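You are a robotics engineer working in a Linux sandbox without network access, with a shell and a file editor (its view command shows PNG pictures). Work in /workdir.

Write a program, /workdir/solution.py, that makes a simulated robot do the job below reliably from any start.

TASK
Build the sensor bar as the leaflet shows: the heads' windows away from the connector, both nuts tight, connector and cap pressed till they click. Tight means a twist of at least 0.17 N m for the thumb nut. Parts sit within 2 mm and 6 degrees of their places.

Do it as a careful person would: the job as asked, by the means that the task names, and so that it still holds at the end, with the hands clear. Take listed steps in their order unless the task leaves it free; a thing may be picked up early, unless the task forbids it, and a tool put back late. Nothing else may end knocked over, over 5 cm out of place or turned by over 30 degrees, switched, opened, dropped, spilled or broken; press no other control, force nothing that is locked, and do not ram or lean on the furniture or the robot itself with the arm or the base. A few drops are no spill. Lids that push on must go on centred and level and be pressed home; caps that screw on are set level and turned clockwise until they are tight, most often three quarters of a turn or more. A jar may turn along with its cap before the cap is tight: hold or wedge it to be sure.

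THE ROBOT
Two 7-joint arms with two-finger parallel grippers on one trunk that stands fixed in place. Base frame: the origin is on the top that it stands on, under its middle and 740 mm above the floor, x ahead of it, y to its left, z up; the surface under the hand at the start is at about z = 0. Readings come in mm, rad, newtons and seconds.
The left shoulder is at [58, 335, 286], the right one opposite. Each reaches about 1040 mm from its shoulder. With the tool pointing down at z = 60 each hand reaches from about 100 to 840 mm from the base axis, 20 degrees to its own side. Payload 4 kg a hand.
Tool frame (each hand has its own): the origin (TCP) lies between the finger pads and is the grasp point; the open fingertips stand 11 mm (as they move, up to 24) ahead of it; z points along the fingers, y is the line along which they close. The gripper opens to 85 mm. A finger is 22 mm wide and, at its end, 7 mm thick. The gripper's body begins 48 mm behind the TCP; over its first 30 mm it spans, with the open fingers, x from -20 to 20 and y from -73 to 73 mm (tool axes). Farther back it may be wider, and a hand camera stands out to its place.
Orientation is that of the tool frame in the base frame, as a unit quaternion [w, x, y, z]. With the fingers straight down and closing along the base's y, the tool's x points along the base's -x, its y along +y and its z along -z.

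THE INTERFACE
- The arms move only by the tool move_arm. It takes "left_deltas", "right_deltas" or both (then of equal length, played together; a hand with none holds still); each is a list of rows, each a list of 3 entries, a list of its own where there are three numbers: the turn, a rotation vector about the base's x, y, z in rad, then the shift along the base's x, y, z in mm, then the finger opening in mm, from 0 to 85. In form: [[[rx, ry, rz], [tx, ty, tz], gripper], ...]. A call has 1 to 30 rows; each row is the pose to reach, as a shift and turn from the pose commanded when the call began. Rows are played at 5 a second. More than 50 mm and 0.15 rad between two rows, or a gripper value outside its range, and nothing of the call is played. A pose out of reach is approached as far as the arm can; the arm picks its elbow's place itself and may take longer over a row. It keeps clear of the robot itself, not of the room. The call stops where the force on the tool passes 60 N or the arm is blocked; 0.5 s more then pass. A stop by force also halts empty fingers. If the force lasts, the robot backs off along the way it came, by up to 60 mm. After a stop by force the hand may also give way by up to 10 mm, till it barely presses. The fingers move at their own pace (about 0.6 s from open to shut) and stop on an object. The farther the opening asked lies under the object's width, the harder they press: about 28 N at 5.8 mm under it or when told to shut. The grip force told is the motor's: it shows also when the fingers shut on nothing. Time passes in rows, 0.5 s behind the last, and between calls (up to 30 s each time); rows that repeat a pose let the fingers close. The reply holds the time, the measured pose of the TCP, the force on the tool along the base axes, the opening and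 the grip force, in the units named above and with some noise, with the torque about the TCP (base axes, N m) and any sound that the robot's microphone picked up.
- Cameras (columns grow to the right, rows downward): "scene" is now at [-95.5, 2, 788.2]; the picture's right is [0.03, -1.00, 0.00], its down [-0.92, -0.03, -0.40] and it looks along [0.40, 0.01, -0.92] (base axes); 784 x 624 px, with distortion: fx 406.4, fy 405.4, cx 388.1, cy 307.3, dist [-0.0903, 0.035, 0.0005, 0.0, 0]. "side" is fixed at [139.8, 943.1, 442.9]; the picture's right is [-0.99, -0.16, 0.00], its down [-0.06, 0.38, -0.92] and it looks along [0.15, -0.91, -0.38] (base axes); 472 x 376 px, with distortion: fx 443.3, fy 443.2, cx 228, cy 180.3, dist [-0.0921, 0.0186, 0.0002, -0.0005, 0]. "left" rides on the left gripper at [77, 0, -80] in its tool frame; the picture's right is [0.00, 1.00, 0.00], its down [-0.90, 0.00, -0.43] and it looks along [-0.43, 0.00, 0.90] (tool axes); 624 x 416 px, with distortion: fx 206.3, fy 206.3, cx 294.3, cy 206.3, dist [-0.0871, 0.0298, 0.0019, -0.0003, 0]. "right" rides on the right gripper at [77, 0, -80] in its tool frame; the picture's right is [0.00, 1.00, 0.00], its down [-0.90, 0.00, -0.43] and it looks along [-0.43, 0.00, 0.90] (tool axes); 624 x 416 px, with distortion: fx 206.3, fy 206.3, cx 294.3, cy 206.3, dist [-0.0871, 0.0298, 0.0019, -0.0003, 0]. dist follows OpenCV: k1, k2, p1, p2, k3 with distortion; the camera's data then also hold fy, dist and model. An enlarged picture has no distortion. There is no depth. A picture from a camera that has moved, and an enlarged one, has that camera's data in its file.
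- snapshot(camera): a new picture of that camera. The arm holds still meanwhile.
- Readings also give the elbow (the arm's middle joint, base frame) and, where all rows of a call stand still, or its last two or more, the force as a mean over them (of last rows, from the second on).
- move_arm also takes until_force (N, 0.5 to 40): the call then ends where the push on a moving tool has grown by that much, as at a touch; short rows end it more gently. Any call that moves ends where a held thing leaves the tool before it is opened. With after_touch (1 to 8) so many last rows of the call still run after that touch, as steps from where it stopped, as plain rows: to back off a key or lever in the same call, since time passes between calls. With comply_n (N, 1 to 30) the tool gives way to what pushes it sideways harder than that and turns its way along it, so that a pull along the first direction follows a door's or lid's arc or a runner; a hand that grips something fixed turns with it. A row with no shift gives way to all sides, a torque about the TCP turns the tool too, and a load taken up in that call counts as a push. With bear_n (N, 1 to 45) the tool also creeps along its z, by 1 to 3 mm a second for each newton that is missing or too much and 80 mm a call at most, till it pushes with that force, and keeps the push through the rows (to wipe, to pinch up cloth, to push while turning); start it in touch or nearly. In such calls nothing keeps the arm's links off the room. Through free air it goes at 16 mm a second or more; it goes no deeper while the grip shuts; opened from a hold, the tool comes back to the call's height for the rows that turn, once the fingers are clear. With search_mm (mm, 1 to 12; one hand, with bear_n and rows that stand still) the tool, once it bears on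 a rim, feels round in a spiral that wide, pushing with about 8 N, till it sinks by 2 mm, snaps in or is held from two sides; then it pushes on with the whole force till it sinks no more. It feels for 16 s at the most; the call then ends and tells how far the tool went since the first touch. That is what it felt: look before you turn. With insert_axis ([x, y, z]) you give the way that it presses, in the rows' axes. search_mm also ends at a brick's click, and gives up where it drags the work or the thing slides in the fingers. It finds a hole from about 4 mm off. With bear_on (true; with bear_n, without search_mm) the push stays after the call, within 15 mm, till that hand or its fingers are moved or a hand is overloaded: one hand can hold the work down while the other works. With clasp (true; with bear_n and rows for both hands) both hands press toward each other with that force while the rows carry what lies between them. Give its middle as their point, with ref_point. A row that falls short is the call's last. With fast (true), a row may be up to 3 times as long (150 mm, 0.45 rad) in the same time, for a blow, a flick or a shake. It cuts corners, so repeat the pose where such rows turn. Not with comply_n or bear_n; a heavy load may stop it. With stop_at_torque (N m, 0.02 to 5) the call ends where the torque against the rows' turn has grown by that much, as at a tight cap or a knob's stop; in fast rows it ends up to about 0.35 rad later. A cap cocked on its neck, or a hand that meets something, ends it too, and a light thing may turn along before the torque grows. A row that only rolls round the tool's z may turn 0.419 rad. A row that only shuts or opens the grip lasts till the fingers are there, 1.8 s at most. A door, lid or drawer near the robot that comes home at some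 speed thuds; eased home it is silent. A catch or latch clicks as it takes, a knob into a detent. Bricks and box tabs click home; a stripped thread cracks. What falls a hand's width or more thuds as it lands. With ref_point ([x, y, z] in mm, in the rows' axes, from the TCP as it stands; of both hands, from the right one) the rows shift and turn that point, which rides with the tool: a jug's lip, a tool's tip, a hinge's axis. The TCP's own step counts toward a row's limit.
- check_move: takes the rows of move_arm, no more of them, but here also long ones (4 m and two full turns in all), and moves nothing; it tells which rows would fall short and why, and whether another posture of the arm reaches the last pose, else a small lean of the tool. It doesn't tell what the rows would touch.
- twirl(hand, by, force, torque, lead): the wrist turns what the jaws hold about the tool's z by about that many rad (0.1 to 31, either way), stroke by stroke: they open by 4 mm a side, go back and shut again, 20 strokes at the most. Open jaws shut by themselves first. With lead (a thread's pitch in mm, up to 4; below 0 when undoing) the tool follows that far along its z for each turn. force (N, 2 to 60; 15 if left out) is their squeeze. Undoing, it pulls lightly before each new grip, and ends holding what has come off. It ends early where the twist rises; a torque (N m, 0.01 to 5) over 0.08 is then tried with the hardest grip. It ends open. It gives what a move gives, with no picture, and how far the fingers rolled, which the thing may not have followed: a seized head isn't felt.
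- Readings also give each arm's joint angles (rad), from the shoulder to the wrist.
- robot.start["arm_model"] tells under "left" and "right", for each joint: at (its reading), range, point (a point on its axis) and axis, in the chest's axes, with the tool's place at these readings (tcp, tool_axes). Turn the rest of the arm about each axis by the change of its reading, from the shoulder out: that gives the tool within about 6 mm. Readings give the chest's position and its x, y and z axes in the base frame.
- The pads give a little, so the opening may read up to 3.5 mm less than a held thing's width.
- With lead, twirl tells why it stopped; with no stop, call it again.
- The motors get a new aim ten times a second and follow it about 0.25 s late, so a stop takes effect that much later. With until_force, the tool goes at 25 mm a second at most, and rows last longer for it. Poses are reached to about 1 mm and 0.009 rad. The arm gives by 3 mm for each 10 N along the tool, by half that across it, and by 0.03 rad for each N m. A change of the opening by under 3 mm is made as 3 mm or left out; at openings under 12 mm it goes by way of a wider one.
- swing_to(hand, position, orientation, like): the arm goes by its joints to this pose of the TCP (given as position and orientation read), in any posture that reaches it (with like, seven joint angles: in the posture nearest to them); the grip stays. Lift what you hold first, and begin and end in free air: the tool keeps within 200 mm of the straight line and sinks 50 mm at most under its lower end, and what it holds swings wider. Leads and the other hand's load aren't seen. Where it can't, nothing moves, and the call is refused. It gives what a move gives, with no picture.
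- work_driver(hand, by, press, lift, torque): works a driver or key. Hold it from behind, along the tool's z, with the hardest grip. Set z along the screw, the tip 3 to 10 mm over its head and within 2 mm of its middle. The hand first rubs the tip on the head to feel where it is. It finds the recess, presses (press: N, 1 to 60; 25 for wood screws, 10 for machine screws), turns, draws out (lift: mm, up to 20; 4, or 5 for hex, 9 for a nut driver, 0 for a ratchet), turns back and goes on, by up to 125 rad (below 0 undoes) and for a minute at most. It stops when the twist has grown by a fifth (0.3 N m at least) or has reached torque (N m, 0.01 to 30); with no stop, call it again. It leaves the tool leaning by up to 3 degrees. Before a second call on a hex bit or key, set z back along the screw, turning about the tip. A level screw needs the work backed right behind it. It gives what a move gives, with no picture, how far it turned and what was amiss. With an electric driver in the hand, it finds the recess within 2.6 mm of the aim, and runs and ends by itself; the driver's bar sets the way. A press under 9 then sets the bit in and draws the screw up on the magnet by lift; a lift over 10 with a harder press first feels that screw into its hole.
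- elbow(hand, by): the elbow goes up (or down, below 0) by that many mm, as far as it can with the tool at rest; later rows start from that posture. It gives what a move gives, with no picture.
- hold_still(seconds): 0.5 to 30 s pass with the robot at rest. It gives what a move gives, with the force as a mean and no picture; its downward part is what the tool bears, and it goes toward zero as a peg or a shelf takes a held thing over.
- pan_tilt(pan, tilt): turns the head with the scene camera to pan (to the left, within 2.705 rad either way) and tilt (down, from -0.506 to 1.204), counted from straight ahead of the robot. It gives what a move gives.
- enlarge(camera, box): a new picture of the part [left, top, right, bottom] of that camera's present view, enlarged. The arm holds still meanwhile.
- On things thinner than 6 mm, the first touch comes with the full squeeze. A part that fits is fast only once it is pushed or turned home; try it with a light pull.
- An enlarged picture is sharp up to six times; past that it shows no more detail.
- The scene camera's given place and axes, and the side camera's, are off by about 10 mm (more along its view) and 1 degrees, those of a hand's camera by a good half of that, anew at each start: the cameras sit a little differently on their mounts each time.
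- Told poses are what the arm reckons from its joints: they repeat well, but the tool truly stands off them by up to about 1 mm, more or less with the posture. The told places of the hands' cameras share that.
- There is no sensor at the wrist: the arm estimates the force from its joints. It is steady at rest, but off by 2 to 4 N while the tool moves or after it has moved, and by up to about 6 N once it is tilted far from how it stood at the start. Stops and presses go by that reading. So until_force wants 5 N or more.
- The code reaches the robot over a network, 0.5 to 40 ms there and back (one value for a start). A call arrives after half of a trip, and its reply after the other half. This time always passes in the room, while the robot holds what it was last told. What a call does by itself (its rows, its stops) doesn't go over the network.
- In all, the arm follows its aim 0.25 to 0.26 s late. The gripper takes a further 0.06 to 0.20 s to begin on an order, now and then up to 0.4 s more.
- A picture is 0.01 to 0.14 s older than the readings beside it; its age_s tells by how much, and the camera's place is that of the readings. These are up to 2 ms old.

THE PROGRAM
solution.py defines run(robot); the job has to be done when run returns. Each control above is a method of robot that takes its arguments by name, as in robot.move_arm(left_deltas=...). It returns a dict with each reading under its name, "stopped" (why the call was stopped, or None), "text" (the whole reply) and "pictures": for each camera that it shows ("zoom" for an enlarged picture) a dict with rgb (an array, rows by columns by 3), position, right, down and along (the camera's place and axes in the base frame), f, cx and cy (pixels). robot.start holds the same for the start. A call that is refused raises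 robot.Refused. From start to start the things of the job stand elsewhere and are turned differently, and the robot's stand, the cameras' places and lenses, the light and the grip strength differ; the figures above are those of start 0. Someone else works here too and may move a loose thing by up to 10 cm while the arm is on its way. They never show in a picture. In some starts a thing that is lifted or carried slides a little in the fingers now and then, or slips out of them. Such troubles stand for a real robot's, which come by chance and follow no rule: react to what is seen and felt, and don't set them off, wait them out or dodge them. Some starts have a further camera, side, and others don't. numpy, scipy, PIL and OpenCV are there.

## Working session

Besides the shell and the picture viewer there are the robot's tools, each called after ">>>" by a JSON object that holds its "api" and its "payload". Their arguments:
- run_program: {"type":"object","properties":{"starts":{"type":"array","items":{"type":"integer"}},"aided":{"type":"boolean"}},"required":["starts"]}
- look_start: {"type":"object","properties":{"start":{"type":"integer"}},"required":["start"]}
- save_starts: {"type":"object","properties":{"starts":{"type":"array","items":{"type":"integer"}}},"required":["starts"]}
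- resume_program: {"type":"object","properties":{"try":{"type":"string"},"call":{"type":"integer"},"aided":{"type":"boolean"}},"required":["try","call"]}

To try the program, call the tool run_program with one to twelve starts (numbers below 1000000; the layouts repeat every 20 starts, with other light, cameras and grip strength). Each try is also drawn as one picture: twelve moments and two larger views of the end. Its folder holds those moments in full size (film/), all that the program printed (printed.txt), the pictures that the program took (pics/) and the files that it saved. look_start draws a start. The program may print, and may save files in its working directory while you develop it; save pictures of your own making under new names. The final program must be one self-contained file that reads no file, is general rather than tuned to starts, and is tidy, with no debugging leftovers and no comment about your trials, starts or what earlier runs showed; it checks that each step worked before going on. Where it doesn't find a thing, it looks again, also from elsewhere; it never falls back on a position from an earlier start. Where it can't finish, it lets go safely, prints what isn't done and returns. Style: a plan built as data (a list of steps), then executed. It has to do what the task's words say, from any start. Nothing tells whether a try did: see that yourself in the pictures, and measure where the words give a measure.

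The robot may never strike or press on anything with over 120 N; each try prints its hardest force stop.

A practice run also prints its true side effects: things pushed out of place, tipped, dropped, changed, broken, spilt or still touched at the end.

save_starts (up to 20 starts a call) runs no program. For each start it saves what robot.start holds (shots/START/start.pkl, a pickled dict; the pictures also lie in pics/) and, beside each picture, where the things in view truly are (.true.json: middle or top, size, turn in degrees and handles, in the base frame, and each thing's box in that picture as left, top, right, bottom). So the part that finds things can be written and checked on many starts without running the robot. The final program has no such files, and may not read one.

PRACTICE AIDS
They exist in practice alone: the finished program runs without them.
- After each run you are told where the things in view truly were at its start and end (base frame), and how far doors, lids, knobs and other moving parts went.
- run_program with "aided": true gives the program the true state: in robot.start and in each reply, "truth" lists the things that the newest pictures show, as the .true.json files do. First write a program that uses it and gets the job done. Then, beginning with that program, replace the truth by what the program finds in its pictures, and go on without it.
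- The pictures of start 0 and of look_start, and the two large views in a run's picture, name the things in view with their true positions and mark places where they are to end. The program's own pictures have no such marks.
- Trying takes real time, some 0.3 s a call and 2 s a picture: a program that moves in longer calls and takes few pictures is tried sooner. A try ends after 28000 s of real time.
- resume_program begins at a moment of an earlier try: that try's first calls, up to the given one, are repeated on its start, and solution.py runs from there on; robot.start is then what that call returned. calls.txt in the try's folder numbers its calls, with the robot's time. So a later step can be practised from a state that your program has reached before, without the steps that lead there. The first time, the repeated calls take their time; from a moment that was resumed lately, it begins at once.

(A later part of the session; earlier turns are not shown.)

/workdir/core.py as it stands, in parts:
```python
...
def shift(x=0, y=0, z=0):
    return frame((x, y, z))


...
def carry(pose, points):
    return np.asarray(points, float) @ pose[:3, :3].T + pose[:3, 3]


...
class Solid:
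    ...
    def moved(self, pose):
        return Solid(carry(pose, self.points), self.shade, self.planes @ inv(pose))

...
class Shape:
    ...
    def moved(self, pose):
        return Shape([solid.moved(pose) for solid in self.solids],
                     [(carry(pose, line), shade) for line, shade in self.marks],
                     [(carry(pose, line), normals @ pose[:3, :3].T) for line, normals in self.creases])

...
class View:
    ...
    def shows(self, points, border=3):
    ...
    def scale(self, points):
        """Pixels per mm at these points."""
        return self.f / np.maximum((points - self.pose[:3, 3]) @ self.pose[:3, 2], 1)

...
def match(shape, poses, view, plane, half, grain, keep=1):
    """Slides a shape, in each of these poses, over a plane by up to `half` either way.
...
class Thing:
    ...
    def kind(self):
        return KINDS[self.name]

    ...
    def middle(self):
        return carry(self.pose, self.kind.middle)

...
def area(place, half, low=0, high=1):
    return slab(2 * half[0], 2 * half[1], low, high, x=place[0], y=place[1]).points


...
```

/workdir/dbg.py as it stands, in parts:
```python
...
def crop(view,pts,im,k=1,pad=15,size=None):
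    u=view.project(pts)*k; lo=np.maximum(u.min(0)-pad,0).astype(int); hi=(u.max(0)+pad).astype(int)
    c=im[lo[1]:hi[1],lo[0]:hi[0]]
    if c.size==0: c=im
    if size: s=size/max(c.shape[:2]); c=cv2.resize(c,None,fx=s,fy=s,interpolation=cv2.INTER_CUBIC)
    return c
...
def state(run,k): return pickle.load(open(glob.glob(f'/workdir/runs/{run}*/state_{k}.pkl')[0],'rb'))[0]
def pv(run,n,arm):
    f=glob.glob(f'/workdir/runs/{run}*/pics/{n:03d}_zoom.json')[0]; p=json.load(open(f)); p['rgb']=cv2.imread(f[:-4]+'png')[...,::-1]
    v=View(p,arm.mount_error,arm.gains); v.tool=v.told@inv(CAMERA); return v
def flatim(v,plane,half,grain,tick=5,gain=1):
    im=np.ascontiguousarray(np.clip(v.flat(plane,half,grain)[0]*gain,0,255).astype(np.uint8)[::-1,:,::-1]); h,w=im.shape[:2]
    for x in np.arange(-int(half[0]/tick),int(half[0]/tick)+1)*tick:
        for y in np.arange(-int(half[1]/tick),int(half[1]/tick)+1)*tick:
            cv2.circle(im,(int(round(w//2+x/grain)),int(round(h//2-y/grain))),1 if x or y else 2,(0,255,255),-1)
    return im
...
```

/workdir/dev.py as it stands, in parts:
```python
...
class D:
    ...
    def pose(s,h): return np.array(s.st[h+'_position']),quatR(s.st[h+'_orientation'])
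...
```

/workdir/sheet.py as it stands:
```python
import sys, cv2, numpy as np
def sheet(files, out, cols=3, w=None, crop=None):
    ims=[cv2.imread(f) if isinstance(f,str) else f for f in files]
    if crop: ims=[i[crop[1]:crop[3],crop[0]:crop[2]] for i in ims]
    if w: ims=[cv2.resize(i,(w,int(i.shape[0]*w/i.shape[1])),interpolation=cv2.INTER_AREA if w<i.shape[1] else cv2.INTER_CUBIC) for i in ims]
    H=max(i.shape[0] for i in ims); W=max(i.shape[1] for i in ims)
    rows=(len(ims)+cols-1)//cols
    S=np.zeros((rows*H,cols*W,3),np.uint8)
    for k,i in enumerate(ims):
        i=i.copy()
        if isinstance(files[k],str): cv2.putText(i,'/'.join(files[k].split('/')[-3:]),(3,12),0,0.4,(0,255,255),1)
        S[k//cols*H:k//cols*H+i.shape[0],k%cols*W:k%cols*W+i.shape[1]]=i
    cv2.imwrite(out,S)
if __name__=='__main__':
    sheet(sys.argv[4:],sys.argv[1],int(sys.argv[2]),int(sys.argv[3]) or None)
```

```bash
cd /workdir && cat src/i_plan.py; cat drv.py harness.py build.sh lg.sh dbg.py
```

```text
# ---------------------------------------------------------------- the job

def press(arm, goal):
    """Presses the load home till it clicks."""
    for force in (18, 26, 36):
        if not arm.clicked:
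            arm.bear(force)
    if not arm.clicked:
        raise Trouble(f"the {arm.load.name} doesn't click")


def screw(arm, goal):
    """Turns the load down its thread till it is tight: 0.17 N m, and more if the grip allows."""
    for enough in [0.21] * 8 + [0.18] * 2:
        if arm.twirl(0.25) >= enough:
            return
        arm.go(frame(goal[:3, 3] + (0, 0, 1), arm.aim[:3, :3]), 4, until_force=8)
    raise Trouble(f"the {arm.load.name} doesn't get tight")


@dataclass(eq=False)
class Step:
    name: str               # the part
    seat: np.ndarray        # its place in the bar's frame
    entry: float            # the height at which it meets what guides it there
    stop: float = 0         # how far over its seat it comes to rest by itself
    finish: object = None   # what takes it the rest of the way

    @property
    def rise(self):
        return self.entry - self.seat[2, 3]

    @property
    def shape(self):
        return KINDS[self.name].shape.moved(self.seat)


PLAN = [
    Step("board", shift(0, 0, BASE_TOP), STUD_TOP),
    *[Step("head", shift(x, 0, 26), 29) for x in POCKETS],
    Step("connector", shift(SOCKET, 0, 12.3), 21, 3, press),
    Step("baffle", shift(0, 0, 21), STUD_TOP),
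    *[Step(f"{colour} lens", shift(x, 0, 40), 45)
      for colour, x in zip(("red", "green", "yellow", "purple"), SEATS)],
    Step("cover", shift(0, 0, 45), STUD_TOP),
    *[Step("nut", shift(x, 0, 53), STUD_TOP, 6, screw) for x in STUDS],
    Step("cap", shift(SOCKET, 0, 30), 41, 5, press),
]
TRIES = 8       # for each step


def work(fitter):
    """Goes through the plan; a step that fails is cleared up and tried again."""
    tries = collections.Counter()
    while fitter.to_do():
        step = fitter.to_do()[0]
        tries[step] += 1
        if tries[step] > TRIES:
            raise Trouble(f"the {step.name} has failed {TRIES} times")
        try:
            fitter.look_over(step)
            fitter.do(step)
        except Trouble as trouble:
            print(f"Trouble with the {step.name}: {trouble}.")
            persist(fitter.recover, (True, True, False))


def run(robot):
    fitter = Fitter(robot)
    try:
        persist(fitter.survey, (0, 30))
        work(fitter)
    except Trouble as trouble:
        print(f"Giving up: {trouble}.")
    finally:
        with contextlib.suppress(Trouble):
            persist(fitter.recover, (True, False))
            for arm in fitter.arms:
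                fitter.park(arm)
        left = ", ".join(step.name for step in fitter.to_do())
        print(f"Not fitted: {left}." if left else "The sensor bar is built.")
import sys
state=sys.argv[1] if len(sys.argv)>1 and sys.argv[1]!='-' else None
last=int(sys.argv[2]) if len(sys.argv)>2 else 99
import shutil,time,os
tag=time.strftime('%d%H%M%S'); d=f'/workdir/snap/{tag}'; os.makedirs(d)
for f in('core.py','harness.py','dbg.py'): shutil.copy('/workdir/'+f,d)
open('/workdir/solution.py','w').write(f'''import sys; sys.path[:0]=[{d!r},'/workdir']
import harness
def run(robot):
    harness.main(robot,{state!r},{last})
''')
if state:
    import pickle,core; print('call',pickle.load(open(state,'rb'))[2])
"""dev only: logging, checkpoints"""
import sys,os,time,pickle,traceback
import core
from dbg import *
LOG=None; T0=time.time(); N=[0]; ROB=None
def log(*a):
    print('%4.0fs c%d'%(time.time()-T0,N[0]),*a,file=LOG,flush=True)
class Rob:
    def __init__(s,r,start=None): s.r=r; s.start=start or r.start; s.Refused=r.Refused; s.truth=None
    def __getattr__(s,n):
        f=getattr(s.r,n)
        def call(**k):
            N[0]+=1
            try: r=f(**k)
            except s.Refused as e: log('   REFUSED',n,e); raise
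            if 'truth' in r and r['truth']: s.truth=r['truth']
            if n in('move_arm','swing_to','twirl','hold_still'):
                side=k.get('hand') or ('left' if 'left_deltas' in k else 'right')
                how={a:b for a,b in k.items() if 'deltas' not in a and a not in('hand','position','orientation','like')}
                t=r['text']; extra=[l for l in t.split('\n') if not l.startswith(('left','right','chest','head','clock'))]
                if n=='twirl': log('twirl',k['torque'],r[side+'_position'],[l for l in t.split('\n') if l.startswith(('fingers','strokes','stopped'))])
                if 'heard' in t: log('HEARD',[l for l in t.split('\n') if 'heard' in l])
                log('     ',n,side,how or '',np.array(r[side+'_position']),'F',np.array(r[side+'_force']),'op',r[side+'_opening'],'t',r['clock'],r['stopped'] or '',' | '.join(extra)[:600] if 0 else '')
            return r
        return call
K=[0]
def wrap(cls,name,show=None):
    f=getattr(cls,name)
    def g(self,*a,**k):
        try: r=f(self,*a,**k)
        except Trouble as e: log('!!',name,e); raise
        if show: log(name,show(self,r,*a))
        return r
    setattr(cls,name,g)
_fit=core.fit; LAST=[]
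def fit2(shape,guess,views,*a,**k):
    r=_fit(shape,guess,views,*a,**k); caller=sys._getframe(1).f_code.co_name
    if caller=='<genexpr>': caller=sys._getframe(2).f_code.co_name
    if caller in('evidence','refine','measure_load','measure_bar','sits'):
        d=between(guess,r.pose); K[0]+=1
        log('   fit',K[0],caller,'score %.2f sup %.2f'%(r.score,r.support),d[:3],d[3:]/DEG)
        if K[0]<600 and caller!='evidence': cv2.imwrite('fit_%03d_%s.jpg'%(K[0],caller),np.hstack([cv2.resize(draw(v,shape,r.pose,n=500 if len(shape.solids)>3 else 150),(624,414)) for v in views]))
    return r
core.fit=fit2
wrap(Bench,'update',lambda s,r,t,v,*a:f'{t.name} {r:.2f} {pp(t.pose)}')
wrap(Bench,'search',lambda s,r,n,*a:f'{n} '+'; '.join(pp(t.pose) for t in r))
wrap(Bench,'calibrate',lambda s,r,arm,*a:f'{arm.side} {arm.mount_error[:3,3]} {pp(s.bar)}')
wrap(Fitter,'take',lambda s,r,t,arm,g:f'{t.name} {arm.side} {pp(g.tool)} w {g.width:.1f} op {g.opening:.1f} cost {g.cost:.1f}')
wrap(Fitter,'measure_load',lambda s,r,arm,v:pp(DOWN@arm.load.pose))
wrap(Fitter,'put_in',lambda s,r,arm,st:f'{st.name} over goal {between(r,arm.pose)[:3]}')
for n in('set_aside','locate','line_up'): wrap(Fitter,n)
def save(b,tag):
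    r=b.robot; b.robot=None
    for a in b.arms: a.robot=None
    pickle.dump((b,r.start,N[0]),open(f'state_{tag}.pkl','wb')); b.robot=r
    for a in b.arms: a.robot=r
    log('== saved',tag)
def begin(robot,state=None):
    global LOG
    LOG=open('log.txt','w')
    if not state: return Fitter(Rob(robot))
    b,st,N[0]=pickle.load(open(state,'rb')); b.robot=Rob(robot,st)
    for a in b.arms:
        a.robot=b.robot
        for k,v in dict(clicked=False,taken=None,lean=0).items(): a.__dict__.setdefault(k,v)
    b.__dict__.setdefault("failures",[]); b.__dict__.setdefault("lost",{})
    b.done=[min((p for p in PLAN if p.name==d.name),key=lambda p:apart(p.seat,d.seat)) for d in b.done]
    return b

class Stop(Exception): pass
def main(robot,state,last):
    b=begin(robot,state)
    do=Fitter.do
    def do2(s,step):
        i=PLAN.index(step)
        if i>last: raise Stop
        log('STEP',i,step.name)
        try: do(s,step)
        except Trouble as e: log('TROUBLE',step.name,e); raise
        save(s,i+1)
    Fitter.do=do2
    rec=Fitter.recover
    def rec2(s,c):
        if any(a.load for a in s.arms) or s.to_do(): save(s,'t%d'%N[0])
        log('RECOVER',c); rec(s,c)
    Fitter.recover=rec2
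    sv=Fitter.survey
    def sv2(s,a):
        if not s.things: sv(s,a); save(s,0)
    Fitter.survey=sv2
    if state and '_t' in os.path.basename(state): rec(b,True)  # resumed in trouble
    def once(r): core.Fitter=Fitter; return b
    core.Fitter=once
    try: core.run(b.robot)
    except Stop: pass
    except Exception as e: log(traceback.format_exc()); print('CRASH',repr(e))
    finally: core.Fitter=Fitter
    log('END')
for n in('sits','inspect'): wrap(Fitter,n,lambda s,r,*a:f'{a[-1].name} {r}')
#!/bin/bash
cd /workdir; cat src/[a-z]_*.py > core.py
#!/bin/bash
# lg.sh RUN [all]
f=$(ls -d /workdir/runs/$1*/log.txt | head -1)
if [ -z "$2" ]; then grep -v "^ *[0-9]*s c[0-9]*       " $f; else cat $f; fi | grep -v "fit.*measure_load" | sed -E 's/^ *[0-9]+s //; s/  +/ /g; s/the force on the tool changed by as much as was asked; the commanded pose now lies on the row.s line, as far along as the tool got/TOUCH/g' | cut -c1-${W:-200}
from core import *
import pickle,json,glob,time
from sheet import sheet
np.set_printoptions(precision=2,suppress=True,linewidth=170)
def draw(view,shape,pose,im=None,col=(0,255,255),k=1,n=220):
    if im is None: im=cv2.resize(np.ascontiguousarray(np.clip(view.rgb[...,::-1],0,255)).astype(np.uint8),None,fx=k,fy=k,interpolation=cv2.INTER_CUBIC)
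    p,t,s=edges(shape,pose,view.pose[:3,3],shape.girth/n,True); p=p[view.shows(p)]
    for u in view.project(p): cv2.circle(im,tuple(np.round(((u+.5)*k-.5)*8).astype(int)),5,col,-1,cv2.LINE_AA,3)
    return im
def crop(view,pts,im,k=1,pad=15,size=None):
    u=view.project(pts)*k; lo=np.maximum(u.min(0)-pad,0).astype(int); hi=(u.max(0)+pad).astype(int)
    c=im[lo[1]:hi[1],lo[0]:hi[0]]
    if c.size==0: c=im
    if size: s=size/max(c.shape[:2]); c=cv2.resize(c,None,fx=s,fy=s,interpolation=cv2.INTER_CUBIC)
    return c
def pp(P): return '%s yaw %.1f tilt %.1f'%(P[:3,3],heading(P)/DEG,np.arccos(np.clip(P[2,2],-1,1))/DEG)
def state(run,k): return pickle.load(open(glob.glob(f'/workdir/runs/{run}*/state_{k}.pkl')[0],'rb'))[0]
def pv(run,n,arm):
    f=glob.glob(f'/workdir/runs/{run}*/pics/{n:03d}_zoom.json')[0]; p=json.load(open(f)); p['rgb']=cv2.imread(f[:-4]+'png')[...,::-1]
    v=View(p,arm.mount_error,arm.gains); v.tool=v.told@inv(CAMERA); return v
def flatim(v,plane,half,grain,tick=5,gain=1):
    im=np.ascontiguousarray(np.clip(v.flat(plane,half,grain)[0]*gain,0,255).astype(np.uint8)[::-1,:,::-1]); h,w=im.shape[:2]
    for x in np.arange(-int(half[0]/tick),int(half[0]/tick)+1)*tick:
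        for y in np.arange(-int(half[1]/tick),int(half[1]/tick)+1)*tick:
            cv2.circle(im,(int(round(w//2+x/grain)),int(round(h//2-y/grain))),1 if x or y else 2,(0,255,255),-1)
    return im
Shape.creases=[]
```

```bash
cd /workdir && sed -n 30,110p src/f_room.py; sed -n 1,75p src/g_bench.py
```

```text
    def gap(self, points, room):
        """How much the tightest of these points has to spare."""
        spare = np.minimum(points[:, 2], PARTITION - points[:, 0])
        near = ((self.bounds[:, 0] < points.max(0) + 15) & (self.bounds[:, 1] > points.min(0) - 15))
        for index in np.nonzero(near.all(1))[0]:
            spare = np.minimum(spare, self.solids[index].distance(points))
        return (spare - room).min()

    def spare(self, joints, hand, air=0):
        """The room to spare in a posture; `air` is kept on top between hand and things."""
        links, tool = self.arm.links(joints)
        points = carry(tool, hand[0])
        dots = np.c_[points[::2], np.zeros(len(points[::2]))]

        def apart_from(mine, theirs):
            return (norm(mine[:, None, :3] - theirs[:, :3], axis=2) - mine[:, 3:] - theirs[:, 3]).min()

        robot = min(apart_from(np.r_[links[2:], dots], self.others),
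                    apart_from(np.r_[links[13:], dots], np.r_[self.column, links[:4]]))
        return min(robot - 8, self.gap(points, hand[1] + air), self.gap(links[:, :3], links[:, 3] + 15))

    def route(self, start, goal, hand):
        """Postures that lead from start to goal with room to spare all the way; or None."""
        floor = min(0, self.spare(start, hand, 12) - 1, self.spare(goal, hand, 12) - 1)
        detours = sorted(itertools.product((0, -0.15, -0.3, -0.5, -0.8), (0, -0.25, 0.25, -0.5, 0.5, -0.9)),
                         key=norm)
        for lean, bend in detours:
            aside = np.array([0, lean, 0, bend, 0, -lean - bend, 0])
            stops = [start + (goal - start) * share + aside for share in (0.15, 0.85)]
            stops = [np.clip(stop, *self.arm.limits.T) for stop in stops] if aside.any() else []
            stops = [start] + stops + [goal]
            if all(self.spare(joints, hand, 12) > floor for a, b in zip(stops, stops[1:])
                   for joints in np.linspace(a, b, int(norm(b - a) / 0.07) + 2)[1:]):
                return [hop for a, b in zip(stops, stops[1:]) for hop in self.hops(a, b)]
        return None

    def lowest(self, pose, hand, air):
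        """The pose at the least height at which the hand has this much air all round."""
        pose = shift(z=max(air + 3, LOOSE) - carry(pose, hand[0])[:, 2].min()) @ pose
        while pose[2, 3] < 300 and self.gap(carry(pose, hand[0]), hand[1] + air) < 0:
            pose = shift(z=5) @ pose
        return pose

    def skim(self, start, goal, bow, hand, air):
        """Postures from over start to over goal that keep the hand low over the bench; or None.

        bow: what is added to the joint angles halfway.
        """
        def way(count):
            return np.linspace(start, goal, count) + np.outer(np.sin(np.linspace(0, np.pi, count)), bow)

        track = [carry(self.arm.chain(joints)[2], hand[0]) for joints in way(7)]
        line = way(4 * int(norm(np.diff(track, axis=0), axis=2).max(1).sum() / 130) + 5)
        poses = [self.lowest(self.arm.chain(joints)[2], hand, air) for joints in line]
        heights = maximum_filter([pose[2, 3] for pose in poses], 7, mode="nearest")
        stops = [self.arm.solve(shift(z=height - pose[2, 3]) @ pose, joints)
                 for joints, pose, height in list(zip(line, poses, heights))[::4]]
        if any(stop is None for stop in stops):
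            return None
        floor = min(0, self.spare(stops[0], hand, air / 2) - 1)
        clear = all(self.spare(joints, hand, air / 2) > floor
                    for a, b in zip(stops, stops[1:]) for joints in np.linspace(a, b, 5))
        return stops if clear else None

    def hops(self, start, goal):
        """Splits a way in joint space into hops that each run nearly straight."""
        middle = (start + goal) / 2
        a, m, b = (self.arm.chain(joints)[2][:3, 3] for joints in (start, middle, goal))
        if norm(m - (a + b) / 2) < 90 and m[2] > min(a[2], b[2]) - 25:
            return [goal]
        return self.hops(start, middle) + self.hops(middle, goal)


def rest_posture(arm):
    """Folded out to its own side, where it hides nothing and is in no one's way."""
    return np.array([-1.95, 0.3, 0, 1.75, 0, np.pi - 2.05, 0.4 * arm.outward])



# ---------------------------------------------------------------- the bench and what is on it

def hand_eye(views, sightings, guess):
    """A camera's mount error, the pose of the jig that it saw, and how well they agree (mm).

    sightings: for each view, the jig's pose as it was seen there.
    """
    marks = oblong(256, 56, 17, 15)[::2]

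    def unpack(state):
        return nudge(np.eye(4), state[:6]), nudge(guess, np.r_[state[6:8], 0, 0, 0, state[8]])

    def misses(state):
        mount, pose = unpack(state)
        found = []
        for view, seen in zip(views, sightings):
            a, b = (carry(inv(camera) @ thing, marks) for camera, thing in
                    ((view.told @ mount, pose), (view.pose, seen)))
            found.append(a[:, :2] - b[:, :2] * a[:, 2:] / b[:, 2:])
        return np.r_[np.ravel(found), state[:6] * (0.02, 0.02, 0.02, 10, 10, 10)]

    best = least_squares(misses, np.zeros(9), loss="soft_l1", f_scale=0.4)
    return *unpack(best.x), np.sqrt(np.mean(best.fun[:-6] ** 2))


def jig_turned(jig, yaw, z=0):
    return jig @ shift(15, 0, z) @ turn(z=yaw * DEG) @ shift(-15)


def solve_mount(views, jig):
    """A camera's mount error and the jig's pose, from several views of the jig."""
    poses = [jig_turned(jig, yaw, z) for yaw in (-3, -1.5, 0, 1.5, 3) for z in range(-30, 31, 5)]
    rough = [match(JIG, poses, view, jig @ shift(15, 0, 15), (44, 44), 2)[0][1] for view in views]
    for reach in (5, 2):
        fits = [fit(JIG, pose, [view], (5, 5, 5, 0.03, 0.03, 0.03), reach) for pose, view in zip(rough, views)]
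        good = [(view, found.pose) for view, found in zip(views, fits) if found.score > 0.55]
        if len(good) < 4:
            raise Trouble("the jig isn't seen well enough")
        mount, jig, miss = hand_eye(*zip(*good), jig)
        for view in views:
            view.pose = view.told @ mount
        jig = max((jig, jig_turned(jig, 180)), key=lambda pose: fit(JIG, pose, views, LYING, 1).score)
        rough = [jig] * len(views)
    if miss > 1:
        raise Trouble("the views of the jig disagree")
    return mount, jig


def area(place, half, low=0, high=1):
    return slab(2 * half[0], 2 * half[1], low, high, x=place[0], y=place[1]).points


def around(shape, margin):
    """The corners of a box with this margin around a shape."""
    low, high = shape.points.min(0), shape.points.max(0)
    return area((low + high) / 2, (high - low) / 2 + margin, low[2], high[2] + margin / 2)


# Views of the jig for a hand's camera: the place along the bar, height, yaw and lean.
CALIBRATION = [(15, 150, 0, 0), (-25, 170, 90, 0), (95, 130, 0, 0), (15, 170, 0, 25),
               (-65, 130, 0, 0), (55, 170, -90, 0)]
# How far from upright a camera looks at a thing, with the tool's lean: the best first.
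FACING = [[(30, 0)], [(30, -20), (25, 20)], [(40, -35), (12, 35)], [(50, -45), (-25, 55)]]
# Places to look down on an arm's half of the bench from: ahead, and outward from the bar.
SWEEP = [(200, 150), (460, 150), (460, 450), (200, 450)]
BY_THE_MAST = [(30, 220)]
LIKELY, SURE = 0.45, 0.72       # how much support it takes to believe in a thing


class Bench:
    """The robot at its bench, with what it knows of the things there."""

    def __init__(self, robot):
```

```bash
cd /workdir && ls runs/035_start337 | head -30; ls runs/035_start337/pics | tail -20; cat t34.py; cat t35.py; grep -n "c55[0-9]" runs/035_start337/log.txt | head -40 | cut -c1-200
```

```text
calls.txt
film
film.png
fit_005_refine.jpg
fit_006_refine.jpg
fit_007_refine.jpg
fit_008_refine.jpg
fit_009_measure_load.jpg
fit_010_measure_bar.jpg
fit_011_measure_load.jpg
fit_012_measure_bar.jpg
fit_013_measure_bar.jpg
fit_014_sits.jpg
fit_022_refine.jpg
fit_023_refine.jpg
fit_024_refine.jpg
fit_025_refine.jpg
fit_026_measure_load.jpg
fit_027_measure_load.jpg
fit_028_measure_bar.jpg
fit_029_measure_bar.jpg
fit_030_sits.jpg
fit_037_refine.jpg
fit_038_refine.jpg
fit_039_refine.jpg
fit_040_refine.jpg
fit_041_measure_load.jpg
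fit_042_measure_load.jpg
fit_043_measure_bar.jpg
fit_044_measure_bar.jpg
916_zoom.json
916_zoom.png
921_zoom.json
921_zoom.png
923_zoom.json
923_zoom.png
925_zoom.json
925_zoom.png
927_zoom.json
927_zoom.png
929_zoom.json
929_zoom.png
935_zoom.json
935_zoom.png
936_zoom.json
936_zoom.png
939_zoom.json
939_zoom.png
941_zoom.json
941_zoom.png
from dbg import *
b=state('033_start309','t176'); arm=b.arms[0]
calls=[l.split() for l in open('runs/033_start309/calls.txt')]
fs=sorted(glob.glob('runs/033_start309/pics/*_zoom.json'))
en=[int(c[0]) for c in calls if c[3]=='enlarge']
print(len(en),len(fs))
V={c:pv('033_start309',int(f.split('/')[-1][:3]),arm) for c,f in zip(en,fs) if 160<c<190}
print(V.keys())
for cs,p in (((181,184,186),shift(225.27,-176.53,15)@turn(z=-30.6*DEG)),((168,171,173),shift(223.24,-180.53,15)@turn(z=-31*DEG))):
    f=fit(HEAD,p,[V[c] for c in cs],(4,4,5,.1,.1,.1),3); print(f.score,pp(f.pose))
from dbg import *
for run in ('033_start309','033_start302','033_start314','033_start305'):
    b=state(run,0); tray=[t for t in b.things if t.name=='tray'][0]
    calls=[l.split() for l in open(f'runs/{run}/calls.txt')]
    fs=sorted(glob.glob(f'runs/{run}/pics/*_zoom.json')); en=[int(c[0]) for c in calls if c[3]=='enlarge']
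    V=[pv(run,int(f.split('/')[-1][:3]),b.arms[1]) for c,f in zip(en,fs) if 44<c<56]
    V=[v for v in V if v.shows(tray.shape.points).mean()>.3]
    for h,L,W in ((15,220,170),(13,220,170),(12,220,170),(13,222,172),(13,218,168)):
        T=Shape([slab(L, W, 0, h, -BLUE, corner=6), slab(190, 8, h, 19, y=-58)],[(circle(6.5, h, 30, 58), DARK)])
        f=fit(T,tray.pose,V,(3,3,.01,0,0,.05),4); print(run,len(V),h,L,W,'%.2f'%f.score,pp(f.pose))
    cv2.imwrite('v/%s.png'%run,np.hstack([draw(v,T,f.pose,n=500) for v in V[:2]]))
822:1124s c550       move_arm left  [431.2 206.3  29.8] F [-3.7  1.9 -1.8] op 23.9 t 967.4  
823:1124s c550 take nut left [431.44 206.82  30.06] yaw 18.6 tilt 180.0 w 24.0 op 34.0 cost -9.0
824:1125s c551       move_arm left  [430.9 206.3  45.1] F [-1.7  2.5 -6.1] op 23.9 t 968.6  
825:1126s c552       move_arm left  [431.2 206.3  63.6] F [-2.1  0.6 -4.2] op 23.9 t 969.8  
826:1128s c553       swing_to left  [381.4 170.7 105.8] F [-3.5  1.4 -1.1] op 0.0 t 972.5 stopped (left hand): the held thing left the tool; the commanded pose is now the measured one 
827:1128s c553 !! line_up the nut has slipped out of the fingers
828:1128s c553 !! put_in the nut has slipped out of the fingers
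829:1128s c553 TROUBLE nut the nut has slipped out of the fingers
830:1128s c553 == saved t553
831:1128s c553 RECOVER True
832:1128s c554       move_arm left  [381.4 170.8 105.8] F [-3.5  1.3 -1.1] op 8.1 t 973.9  
833:1129s c555       move_arm left {'until_force': 15} [381.2 170.7 130.2] F [-2.8  2.5 -3.7] op 8.1 t 975.5  
834:1129s c555 STEP 12 nut
835:1131s c556       swing_to left  [381.  244.5 179.8] F [-2.8  0.3 -2.1] op 8.1 t 977.9  
836:1136s c557 search nut [314.74 267.17  23.6 ] yaw 178.6 tilt 90.0
837:1138s c558       swing_to left  [326.6 299.5 140.6] F [-0.8  0.9 -0.6] op 8.1 t 983.2  
838:1140s c559    fit 232 evidence score 0.57 sup 0.62 [-2.48  1.17 -0.06] [-0.02  0.   -6.75]
839:1140s c559 update nut 0.62 [314.74 267.17  23.6 ] yaw 178.6 tilt 90.0
```

```bash
cd /workdir && W=150 ./lg.sh 035_start337 | awk '/c553/{f=1} f' | head -90; cat > cv.py <<'E'
from dbg import *
def views(run,b,lo,hi):
    d=glob.glob(f'/workdir/runs/{run}*')[0]
    calls=[l.split() for l in open(d+'/calls.txt')]
    fs=sorted(glob.glob(d+'/pics/*_zoom.json'),key=lambda f:int(f.split('/')[-1].split('_')[0]))
    en=[c for c in calls if c[3]=='enlarge']
    out={}
    for c,f in zip(en,fs):
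        if lo<=int(c[0])<=hi:
            s=' '.join(c); arm=b.arms[0] if 'left' in s else b.arms[1]
            out[int(c[0])]=pv(run,int(f.split('/')[-1].split('_')[0]),arm)
    return out
E
grep -n enlarge runs/035_start337/calls.txt | sed -n 150,152p
```

```text
c553 !! line_up the nut has slipped out of the fingers
c553 !! put_in the nut has slipped out of the fingers
c553 TROUBLE nut the nut has slipped out of the fingers
c553 == saved t553
c553 RECOVER True
c555 STEP 12 nut
c557 search nut [314.74 267.17 23.6 ] yaw 178.6 tilt 90.0
c559 fit 232 evidence score 0.57 sup 0.62 [-2.48 1.17 -0.06] [-0.02 0. -6.75]
c559 update nut 0.62 [314.74 267.17 23.6 ] yaw 178.6 tilt 90.0
c560 fit 233 evidence score 0.39 sup 0.47 [-1.07 0.07 -0.03] [ 0.03 -0. -4.15]
c560 search nut [314.38 276.75 12. ] yaw 2.6 tilt 0.0
c560 fit 234 evidence score 0.45 sup 0.65 [ 0.01 0.02 -0.01] [-0.01 0.01 1.16]
c560 update nut 0.65 [314.38 276.75 12. ] yaw 2.6 tilt 0.0
c560 fit 235 refine score 0.45 sup 0.65 [ 0.01 0.02 -0.01] [-0.01 0.01 1.16]
c560 fit 236 refine score 0.58 sup 0.97 [-1.06 -2.3 3.58] [-20.3 9.44 0.53]
c581 search nut 
c581 search nut [318.17 271.77 12. ] yaw 1.1 tilt 0.0
c588 fit 237 evidence score 0.36 sup 0.39 [ 1.94 0.72 -0.03] [-0.01 0. -0.4 ]
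c588 search nut [318.56 275.1 12. ] yaw -0.6 tilt 0.0
c588 fit 238 evidence score 0.38 sup 0.41 [ 0.04 0.01 -0.02] [ 0.01 0.01 -0.82]
c588 search nut [320.1 272.52 12. ] yaw -2.1 tilt 0.0
c588 fit 239 evidence score 0.36 sup 0.38 [ 0.04 0.03 -0.02] [-0.01 0. -2.18]
c588 update nut 0.39 [318.17 271.77 12. ] yaw 1.1 tilt 0.0
c589 fit 240 evidence score 0.38 sup 0.50 [ 1.49 0.62 -0.04] [-0.02 0. -7.77]
c589 search nut [318.75 273.5 12. ] yaw -0.5 tilt 0.0
c589 fit 241 evidence score 0.37 sup 0.48 [ 0.93 -1.08 -0.05] [-0.01 -0.01 -5.14]
c589 update nut 0.48 [318.75 273.5 12. ] yaw -0.5 tilt 0.0
c589 fit 242 refine score 0.37 sup 0.48 [ 0.93 -1.08 -0.05] [-0.01 -0.01 -5.14]
c589 fit 243 refine score 0.00 sup 0.00 [0. 0. 0.] [0. 0. 0.]
c591 search nut [318.47 274.39 12. ] yaw -0.2 tilt 0.0
c593 fit 244 evidence score 0.51 sup 0.60 [-0.82 2.35 -0.06] [-0.01 0. 3.96]
c593 update nut 0.60 [318.47 274.39 12. ] yaw -0.2 tilt 0.0
c594 fit 245 evidence score 0.44 sup 0.63 [-1.68 1.23 0.08] [-0.03 -0. -0.21]
c594 search nut [316.88 275.71 12. ] yaw -1.4 tilt 0.0
c594 fit 246 evidence score 0.44 sup 0.63 [-0.09 -0.1 0.08] [-0.02 -0. 1.63]
c594 update nut 0.63 [316.88 275.71 12. ] yaw -1.4 tilt 0.0
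c594 fit 247 refine score 0.44 sup 0.63 [-0.09 -0.1 0.08] [-0.02 -0. 1.63]
c594 fit 248 refine score 0.51 sup 0.81 [-0.17 -0.47 3.24] [-10.74 10.14 -3.96]
c615 search nut 
c615 search nut [311.1 271.49 12. ] yaw 2.2 tilt 0.0
c620 fit 249 evidence score 0.40 sup 0.45 [ 2.37 1.85 -0. ] [ 0. -0.01 -0.35]
c620 update nut 0.45 [311.1 271.49 12. ] yaw 2.2 tilt 0.0
c621 fit 250 evidence score 0.20 sup 0.06 [ 0.34 0.65 -0.01] [-0.01 -0.01 0.82]
c621 search nut [316.4 275.45 12. ] yaw 2.0 tilt 0.0
c621 fit 251 evidence score 0.45 sup 0.66 [-0.14 -0.14 0.1 ] [-0.02 -0. 1.92]
c621 update nut 0.66 [316.4 275.45 12. ] yaw 2.0 tilt 0.0
c621 fit 252 refine score 0.45 sup 0.66 [-0.14 -0.14 0.1 ] [-0.02 -0. 1.92]
c621 fit 253 refine score 0.53 sup 0.85 [-1.2 0.57 4.07] [-5.7 15.24 -1.03]
c626 fit 254 refine score 0.27 sup 0.23 [ 2.41 -0.28 -0.08] [-0.02 -0.03 13.07]
c626 fit 255 refine score 0.45 sup 0.59 [ -3.84 -3.94 -10.13] [ 1. -9.67 -1.73]
c626 !! take the nut isn't where it was
c626 TROUBLE nut the nut isn't where it was
c626 == saved t626
c626 RECOVER True
c628 STEP 12 nut
c630 fit 256 evidence score 0.50 sup 0.58 [ 1.31 1.4 -0.05] [-0.01 0. 2.34]
c630 update nut 0.58 [315.06 275.88 16.18] yaw 2.2 tilt 16.3
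c631 fit 257 evidence score 0.54 sup 0.89 [ 0.32 0.67 -0.05] [-0.01 0. -1.32]
c631 search nut [317.41 276.34 14.22] yaw 2.4 tilt 0.0
c631 fit 258 evidence score 0.50 sup 0.79 [-0.03 -0.02 0.02] [0.02 0. 0.6 ]
c631 update nut 0.89 [315.06 275.88 16.18] yaw 2.2 tilt 16.3
c631 fit 259 refine score 0.54 sup 0.89 [ 0.32 0.67 -0.05] [-0.01 0. -1.32]
c631 fit 260 refine score 0.58 sup 0.99 [-3.23 -3. -1.18] [-7.56 11.6 4.41]
c636 fit 261 refine score 0.19 sup 0.05 [-0.21 5.24 -0.22] [ 0.1 -0.04 -43.75]
c636 fit 262 refine score 0.32 sup 0.34 [-1.25 -2.36 -4.05] [3.91 8.61 0.18]
c636 !! take the nut isn't where it was
c636 TROUBLE nut the nut isn't where it was
c636 == saved t636
c636 RECOVER True
c638 STEP 12 nut
c640 fit 263 evidence score 0.44 sup 0.50 [-2.1 -0.63 -0.01] [ 0. -0. 0.48]
c640 update nut 0.50 [315.06 275.88 16.18] yaw 2.2 tilt 16.3
c641 fit 264 evidence score 0.43 sup 0.62 [-1.88 1.96 -0.08] [-0. -0.04 0.72]
c641 search nut [315.5 278.13 14.22] yaw 2.3 tilt 0.0
c641 fit 265 evidence score 0.48 sup 0.74 [ 0.15 0.07 -0.01] [-0.01 -0.02 0.97]
c641 update nut 0.74 [315.5 278.13 14.22] yaw 2.3 tilt 0.0
c641 fit 266 refine score 0.48 sup 0.74 [ 0.15 0.07 -0.01] [-0.01 -0.02 0.97]
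c641 fit 267 refine score 0.59 sup 1.00 [-1.18 -2.63 1.79] [-19. 8.89 3.77]
c646 fit 268 refine score 0.11 sup -0.13 [-2.41 1.18 -0.05] [ 0.05 0.01 -25.55]
c646 fit 269 refine score 0.55 sup 0.63 [ -4.62 -5.94 -11.94] [17.4 17.55 -6.38]
c646 !! take the nut isn't where it was
c646 TROUBLE nut the nut isn't where it was
c646 == saved t646
c646 RECOVER True
c648 STEP 12 nut
c650 fit 270 evidence score 0.48 sup 0.55 [-2.79 -1.19 -0.03] [-0.01 -0. 3.68]
c650 update nut 0.55 [314.48 275.57 16. ] yaw 5.4 tilt 21.0
c651 fit 271 evidence score 0.43 sup 0.61 [-1.44 -0.19 -0.05] [-0.03 -0.04 14.63]
c651 search nut [313.07 278.65 13.5 ] yaw 1.3 tilt 0.0
c651 fit 272 evidence score 0.40 sup 0.54 [ 0.04 0.16 -0.04] [-0.02 -0.03 1.47]
488:488 881.5 s enlarge
489:489 881.5 s enlarge
491:491 883.2 s enlarge
```

```bash
cd /workdir && cat runs/035_start337/pics/941_zoom.json | head -c 600; echo; cat > cv.py <<'E'
from dbg import *
def views(run,b,lo,hi):
    d=glob.glob(f'/workdir/runs/{run}*')[0]
    calls=[l.split() for l in open(d+'/calls.txt')]
    fs=sorted(glob.glob(d+'/pics/*_zoom.json'),key=lambda f:int(f.split('/')[-1].split('_')[0]))
    en=[int(c[0]) for c in calls if c[3]=='enlarge']
    side={}
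    for l in open(d+'/log.txt'):
        m=re.match(r' *\d+s c(\d+) +(move_arm|swing_to) (left|right)',l)
        if m: side[int(m[1])]=m[3]
    out={}
    for c,f in zip(en,fs):
        if lo<=c<=hi:
            k=max([s for s in side if s<c],default=None); arm=b.arms[side.get(k)=='right']
            out[c]=pv(run,int(f.split('/')[-1].split('_')[0]),arm)
    return out
def bgr(v): return np.ascontiguousarray(np.clip(v.plain[...,::-1],0,255)).astype(np.uint8)
E
cat > t36.py <<'E'
from cv import *
b=state('035_start337','t553')
V=views('035_start337',b,556,650)
P=area((312,272),(25,25),0,28)
ims=[]
for c,v in V.items():
    if v.shows(np.array([[312,272,13.]]))[0] and v.scale(np.array([312,272,13.]))>2:
        im=crop(v,P,bgr(v),size=330); cv2.putText(im,str(c),(5,20),0,.6,(0,0,255),2); cv2.imwrite(f'v/n{c}.png',im); ims.append(f'v/n{c}.png')
print(ims)
E
python3 t36.py; python3 sheet.py v/s.png 5 330 $(ls v/n[56][0-9][0-9].png | head -15)
```

```text
{"position": [265.8, 331.9, 157.7], "right": [0.745, 0.6671, 0.0003], "down": [0.6028, -0.6735, 0.4279], "along": [0.2855, -0.3186, -0.9039], "f": 880.3, "cx": 300.0, "cy": 139.0, "age_s": 0.09}
['v/n560.png', 'v/n589.png', 'v/n594.png', 'v/n621.png', 'v/n624.png', 'v/n626.png', 'v/n631.png', 'v/n634.png', 'v/n636.png', 'v/n641.png', 'v/n644.png', 'v/n646.png']
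```

View /workdir/v/s.png

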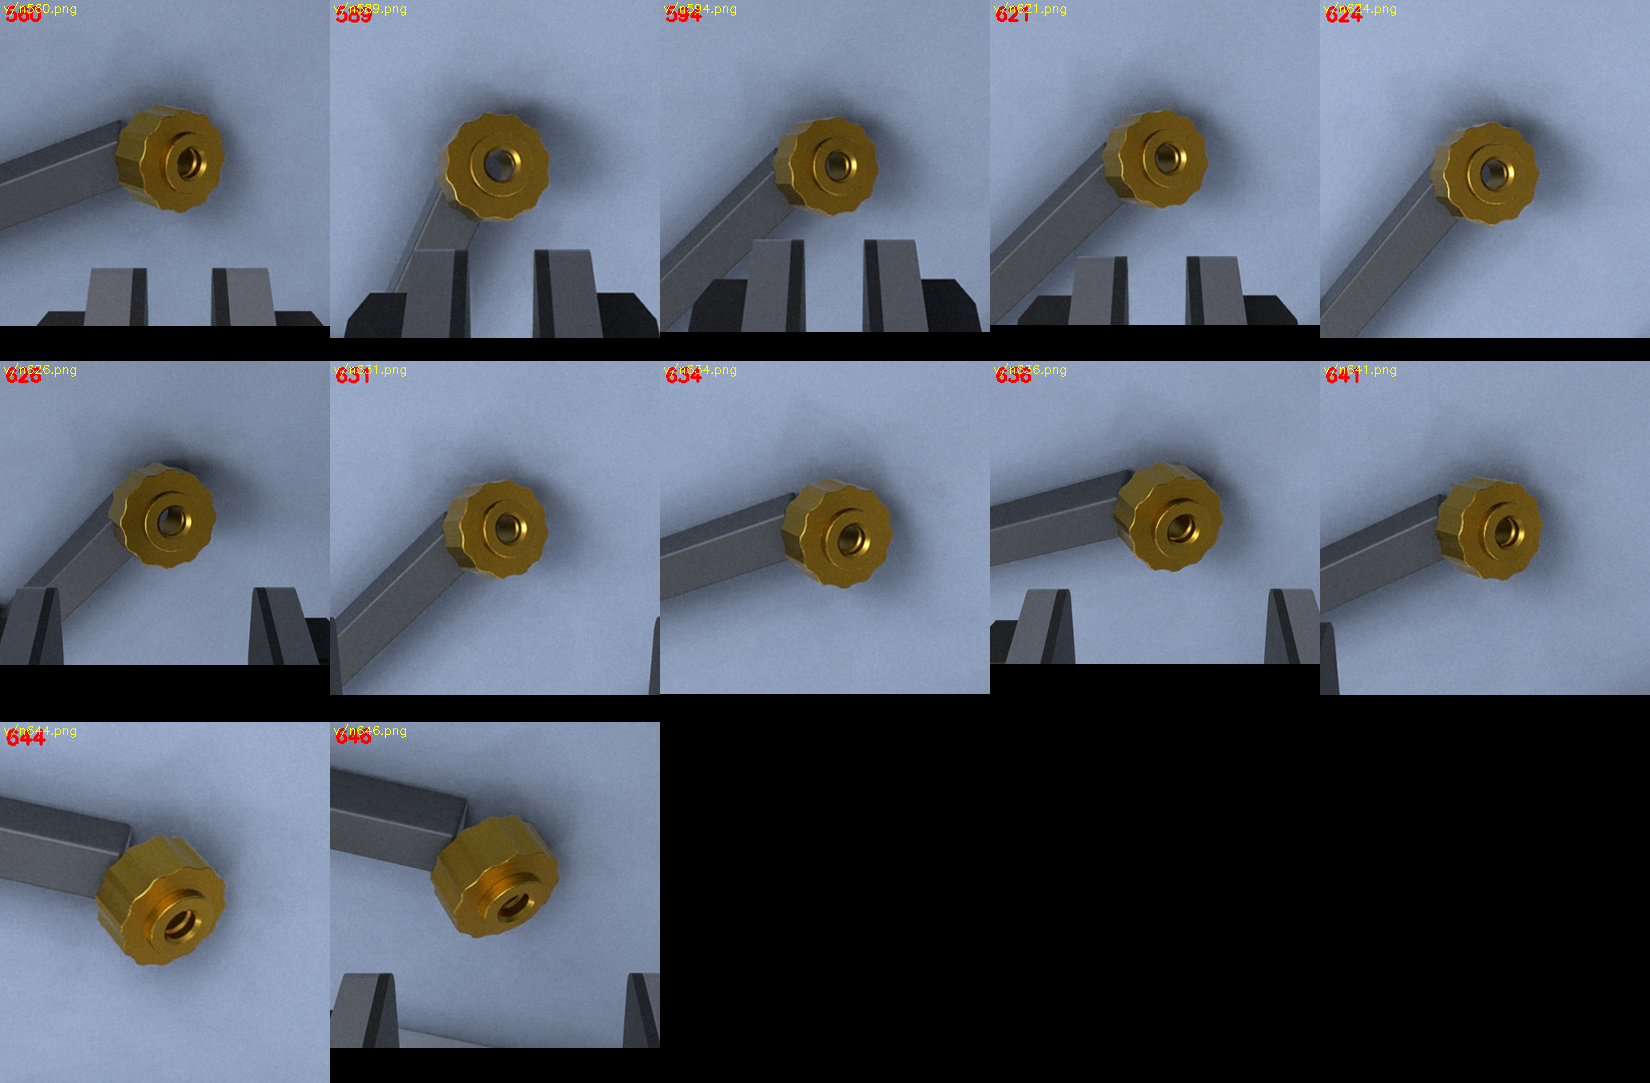

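```bash
cd /workdir && cat > t37.py <<'E'
from cv import *
b=state('035_start337','t553'); b0=state('035_start337',0)
V=views('035_start337',b,556,640)
ims=[]
for t in b0.things:
    if t.name in('board','cover'):
        P=t.pose@shift(t.kind.middle[0]); print(t.name,pp(P))
        pts=RACK.moved(P).points
        vs=sorted([(v.shows(pts).mean()*v.scale(P[:3,3])*(-v.pose[2,2]),c) for c,v in V.items() if v.shows(pts).mean()>.9])[::-1][:2]
        for _,c in vs:
            im=flatim(V[c],P,(100,60),0.25,tick=10,gain=1.2); f=f'v/r{t.name}{c}.png'; cv2.imwrite(f,im); ims.append(f); print(f,carry(inv(P),V[c].pose[:3,3]))
sheet('v/s.png',2,800,ims)
E
python3 t37.py; cat sheet.py | head -20
```

```text
board [280.15 329.44  12.  ] yaw -91.6 tilt 0.0
v/rboard562.png [114.69   3.56 419.42]
v/rboard591.png [ 14.67 166.   248.71]
cover [199.47 337.15  12.  ] yaw 88.3 tilt 0.0
v/rcover568.png [179.22 -75.39 419.63]
v/rcover562.png [-120.04  -84.64  419.42]
import sys, cv2, numpy as np
def sheet(files, out, cols=3, w=None, crop=None):
    ims=[cv2.imread(f) if isinstance(f,str) else f for f in files]
    if crop: ims=[i[crop[1]:crop[3],crop[0]:crop[2]] for i in ims]
    if w: ims=[cv2.resize(i,(w,int(i.shape[0]*w/i.shape[1])),interpolation=cv2.INTER_AREA if w<i.shape[1] else cv2.INTER_CUBIC) for i in ims]
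    H=max(i.shape[0] for i in ims); W=max(i.shape[1] for i in ims)
    rows=(len(ims)+cols-1)//cols
    S=np.zeros((rows*H,cols*W,3),np.uint8)
    for k,i in enumerate(ims):
        i=i.copy()
        if isinstance(files[k],str): cv2.putText(i,'/'.join(files[k].split('/')[-3:]),(3,12),0,0.4,(0,255,255),1)
        S[k//cols*H:k//cols*H+i.shape[0],k%cols*W:k%cols*W+i.shape[1]]=i
    cv2.imwrite(out,S)
if __name__=='__main__':
    sheet(sys.argv[4:],sys.argv[1],int(sys.argv[2]),int(sys.argv[3]) or None)[ WARN:0@3.106] global loadsave.cpp:275 findDecoder imread_('s'): can't open/read file: check file path/integrity
[ WARN:0@3.106] global loadsave.cpp:275 findDecoder imread_('p'): can't open/read file: check file path/integrity
[ WARN:0@3.106] global loadsave.cpp:275 findDecoder imread_('n'): can't open/read file: check file path/integrity
[ WARN:0@3.106] global loadsave.cpp:275 findDecoder imread_('g'): can't open/read file: check file path/integrity
Traceback (most recent call last):
  File "/workdir/t37.py", line 12, in <module>
    sheet('v/s.png',2,800,ims)
    ~~~~~^^^^^^^^^^^^^^^^^^^^^
  File "/workdir/sheet.py", line 5, in sheet
    if w: ims=[cv2.resize(i,(w,int(i.shape[0]*w/i.shape[1])),interpolation=cv2.INTER_AREA if w<i.shape[1] else cv2.INTER_CUBIC) for i in ims]
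                                   ^^^^^^^
AttributeError: 'NoneType' object has no attribute 'shape'
```

```bash
cd /workdir && python3 sheet.py v/s.png 2 800 v/rboard562.png v/rboard591.png v/rcover568.png v/rcover562.png
```

```text
(no output)
```

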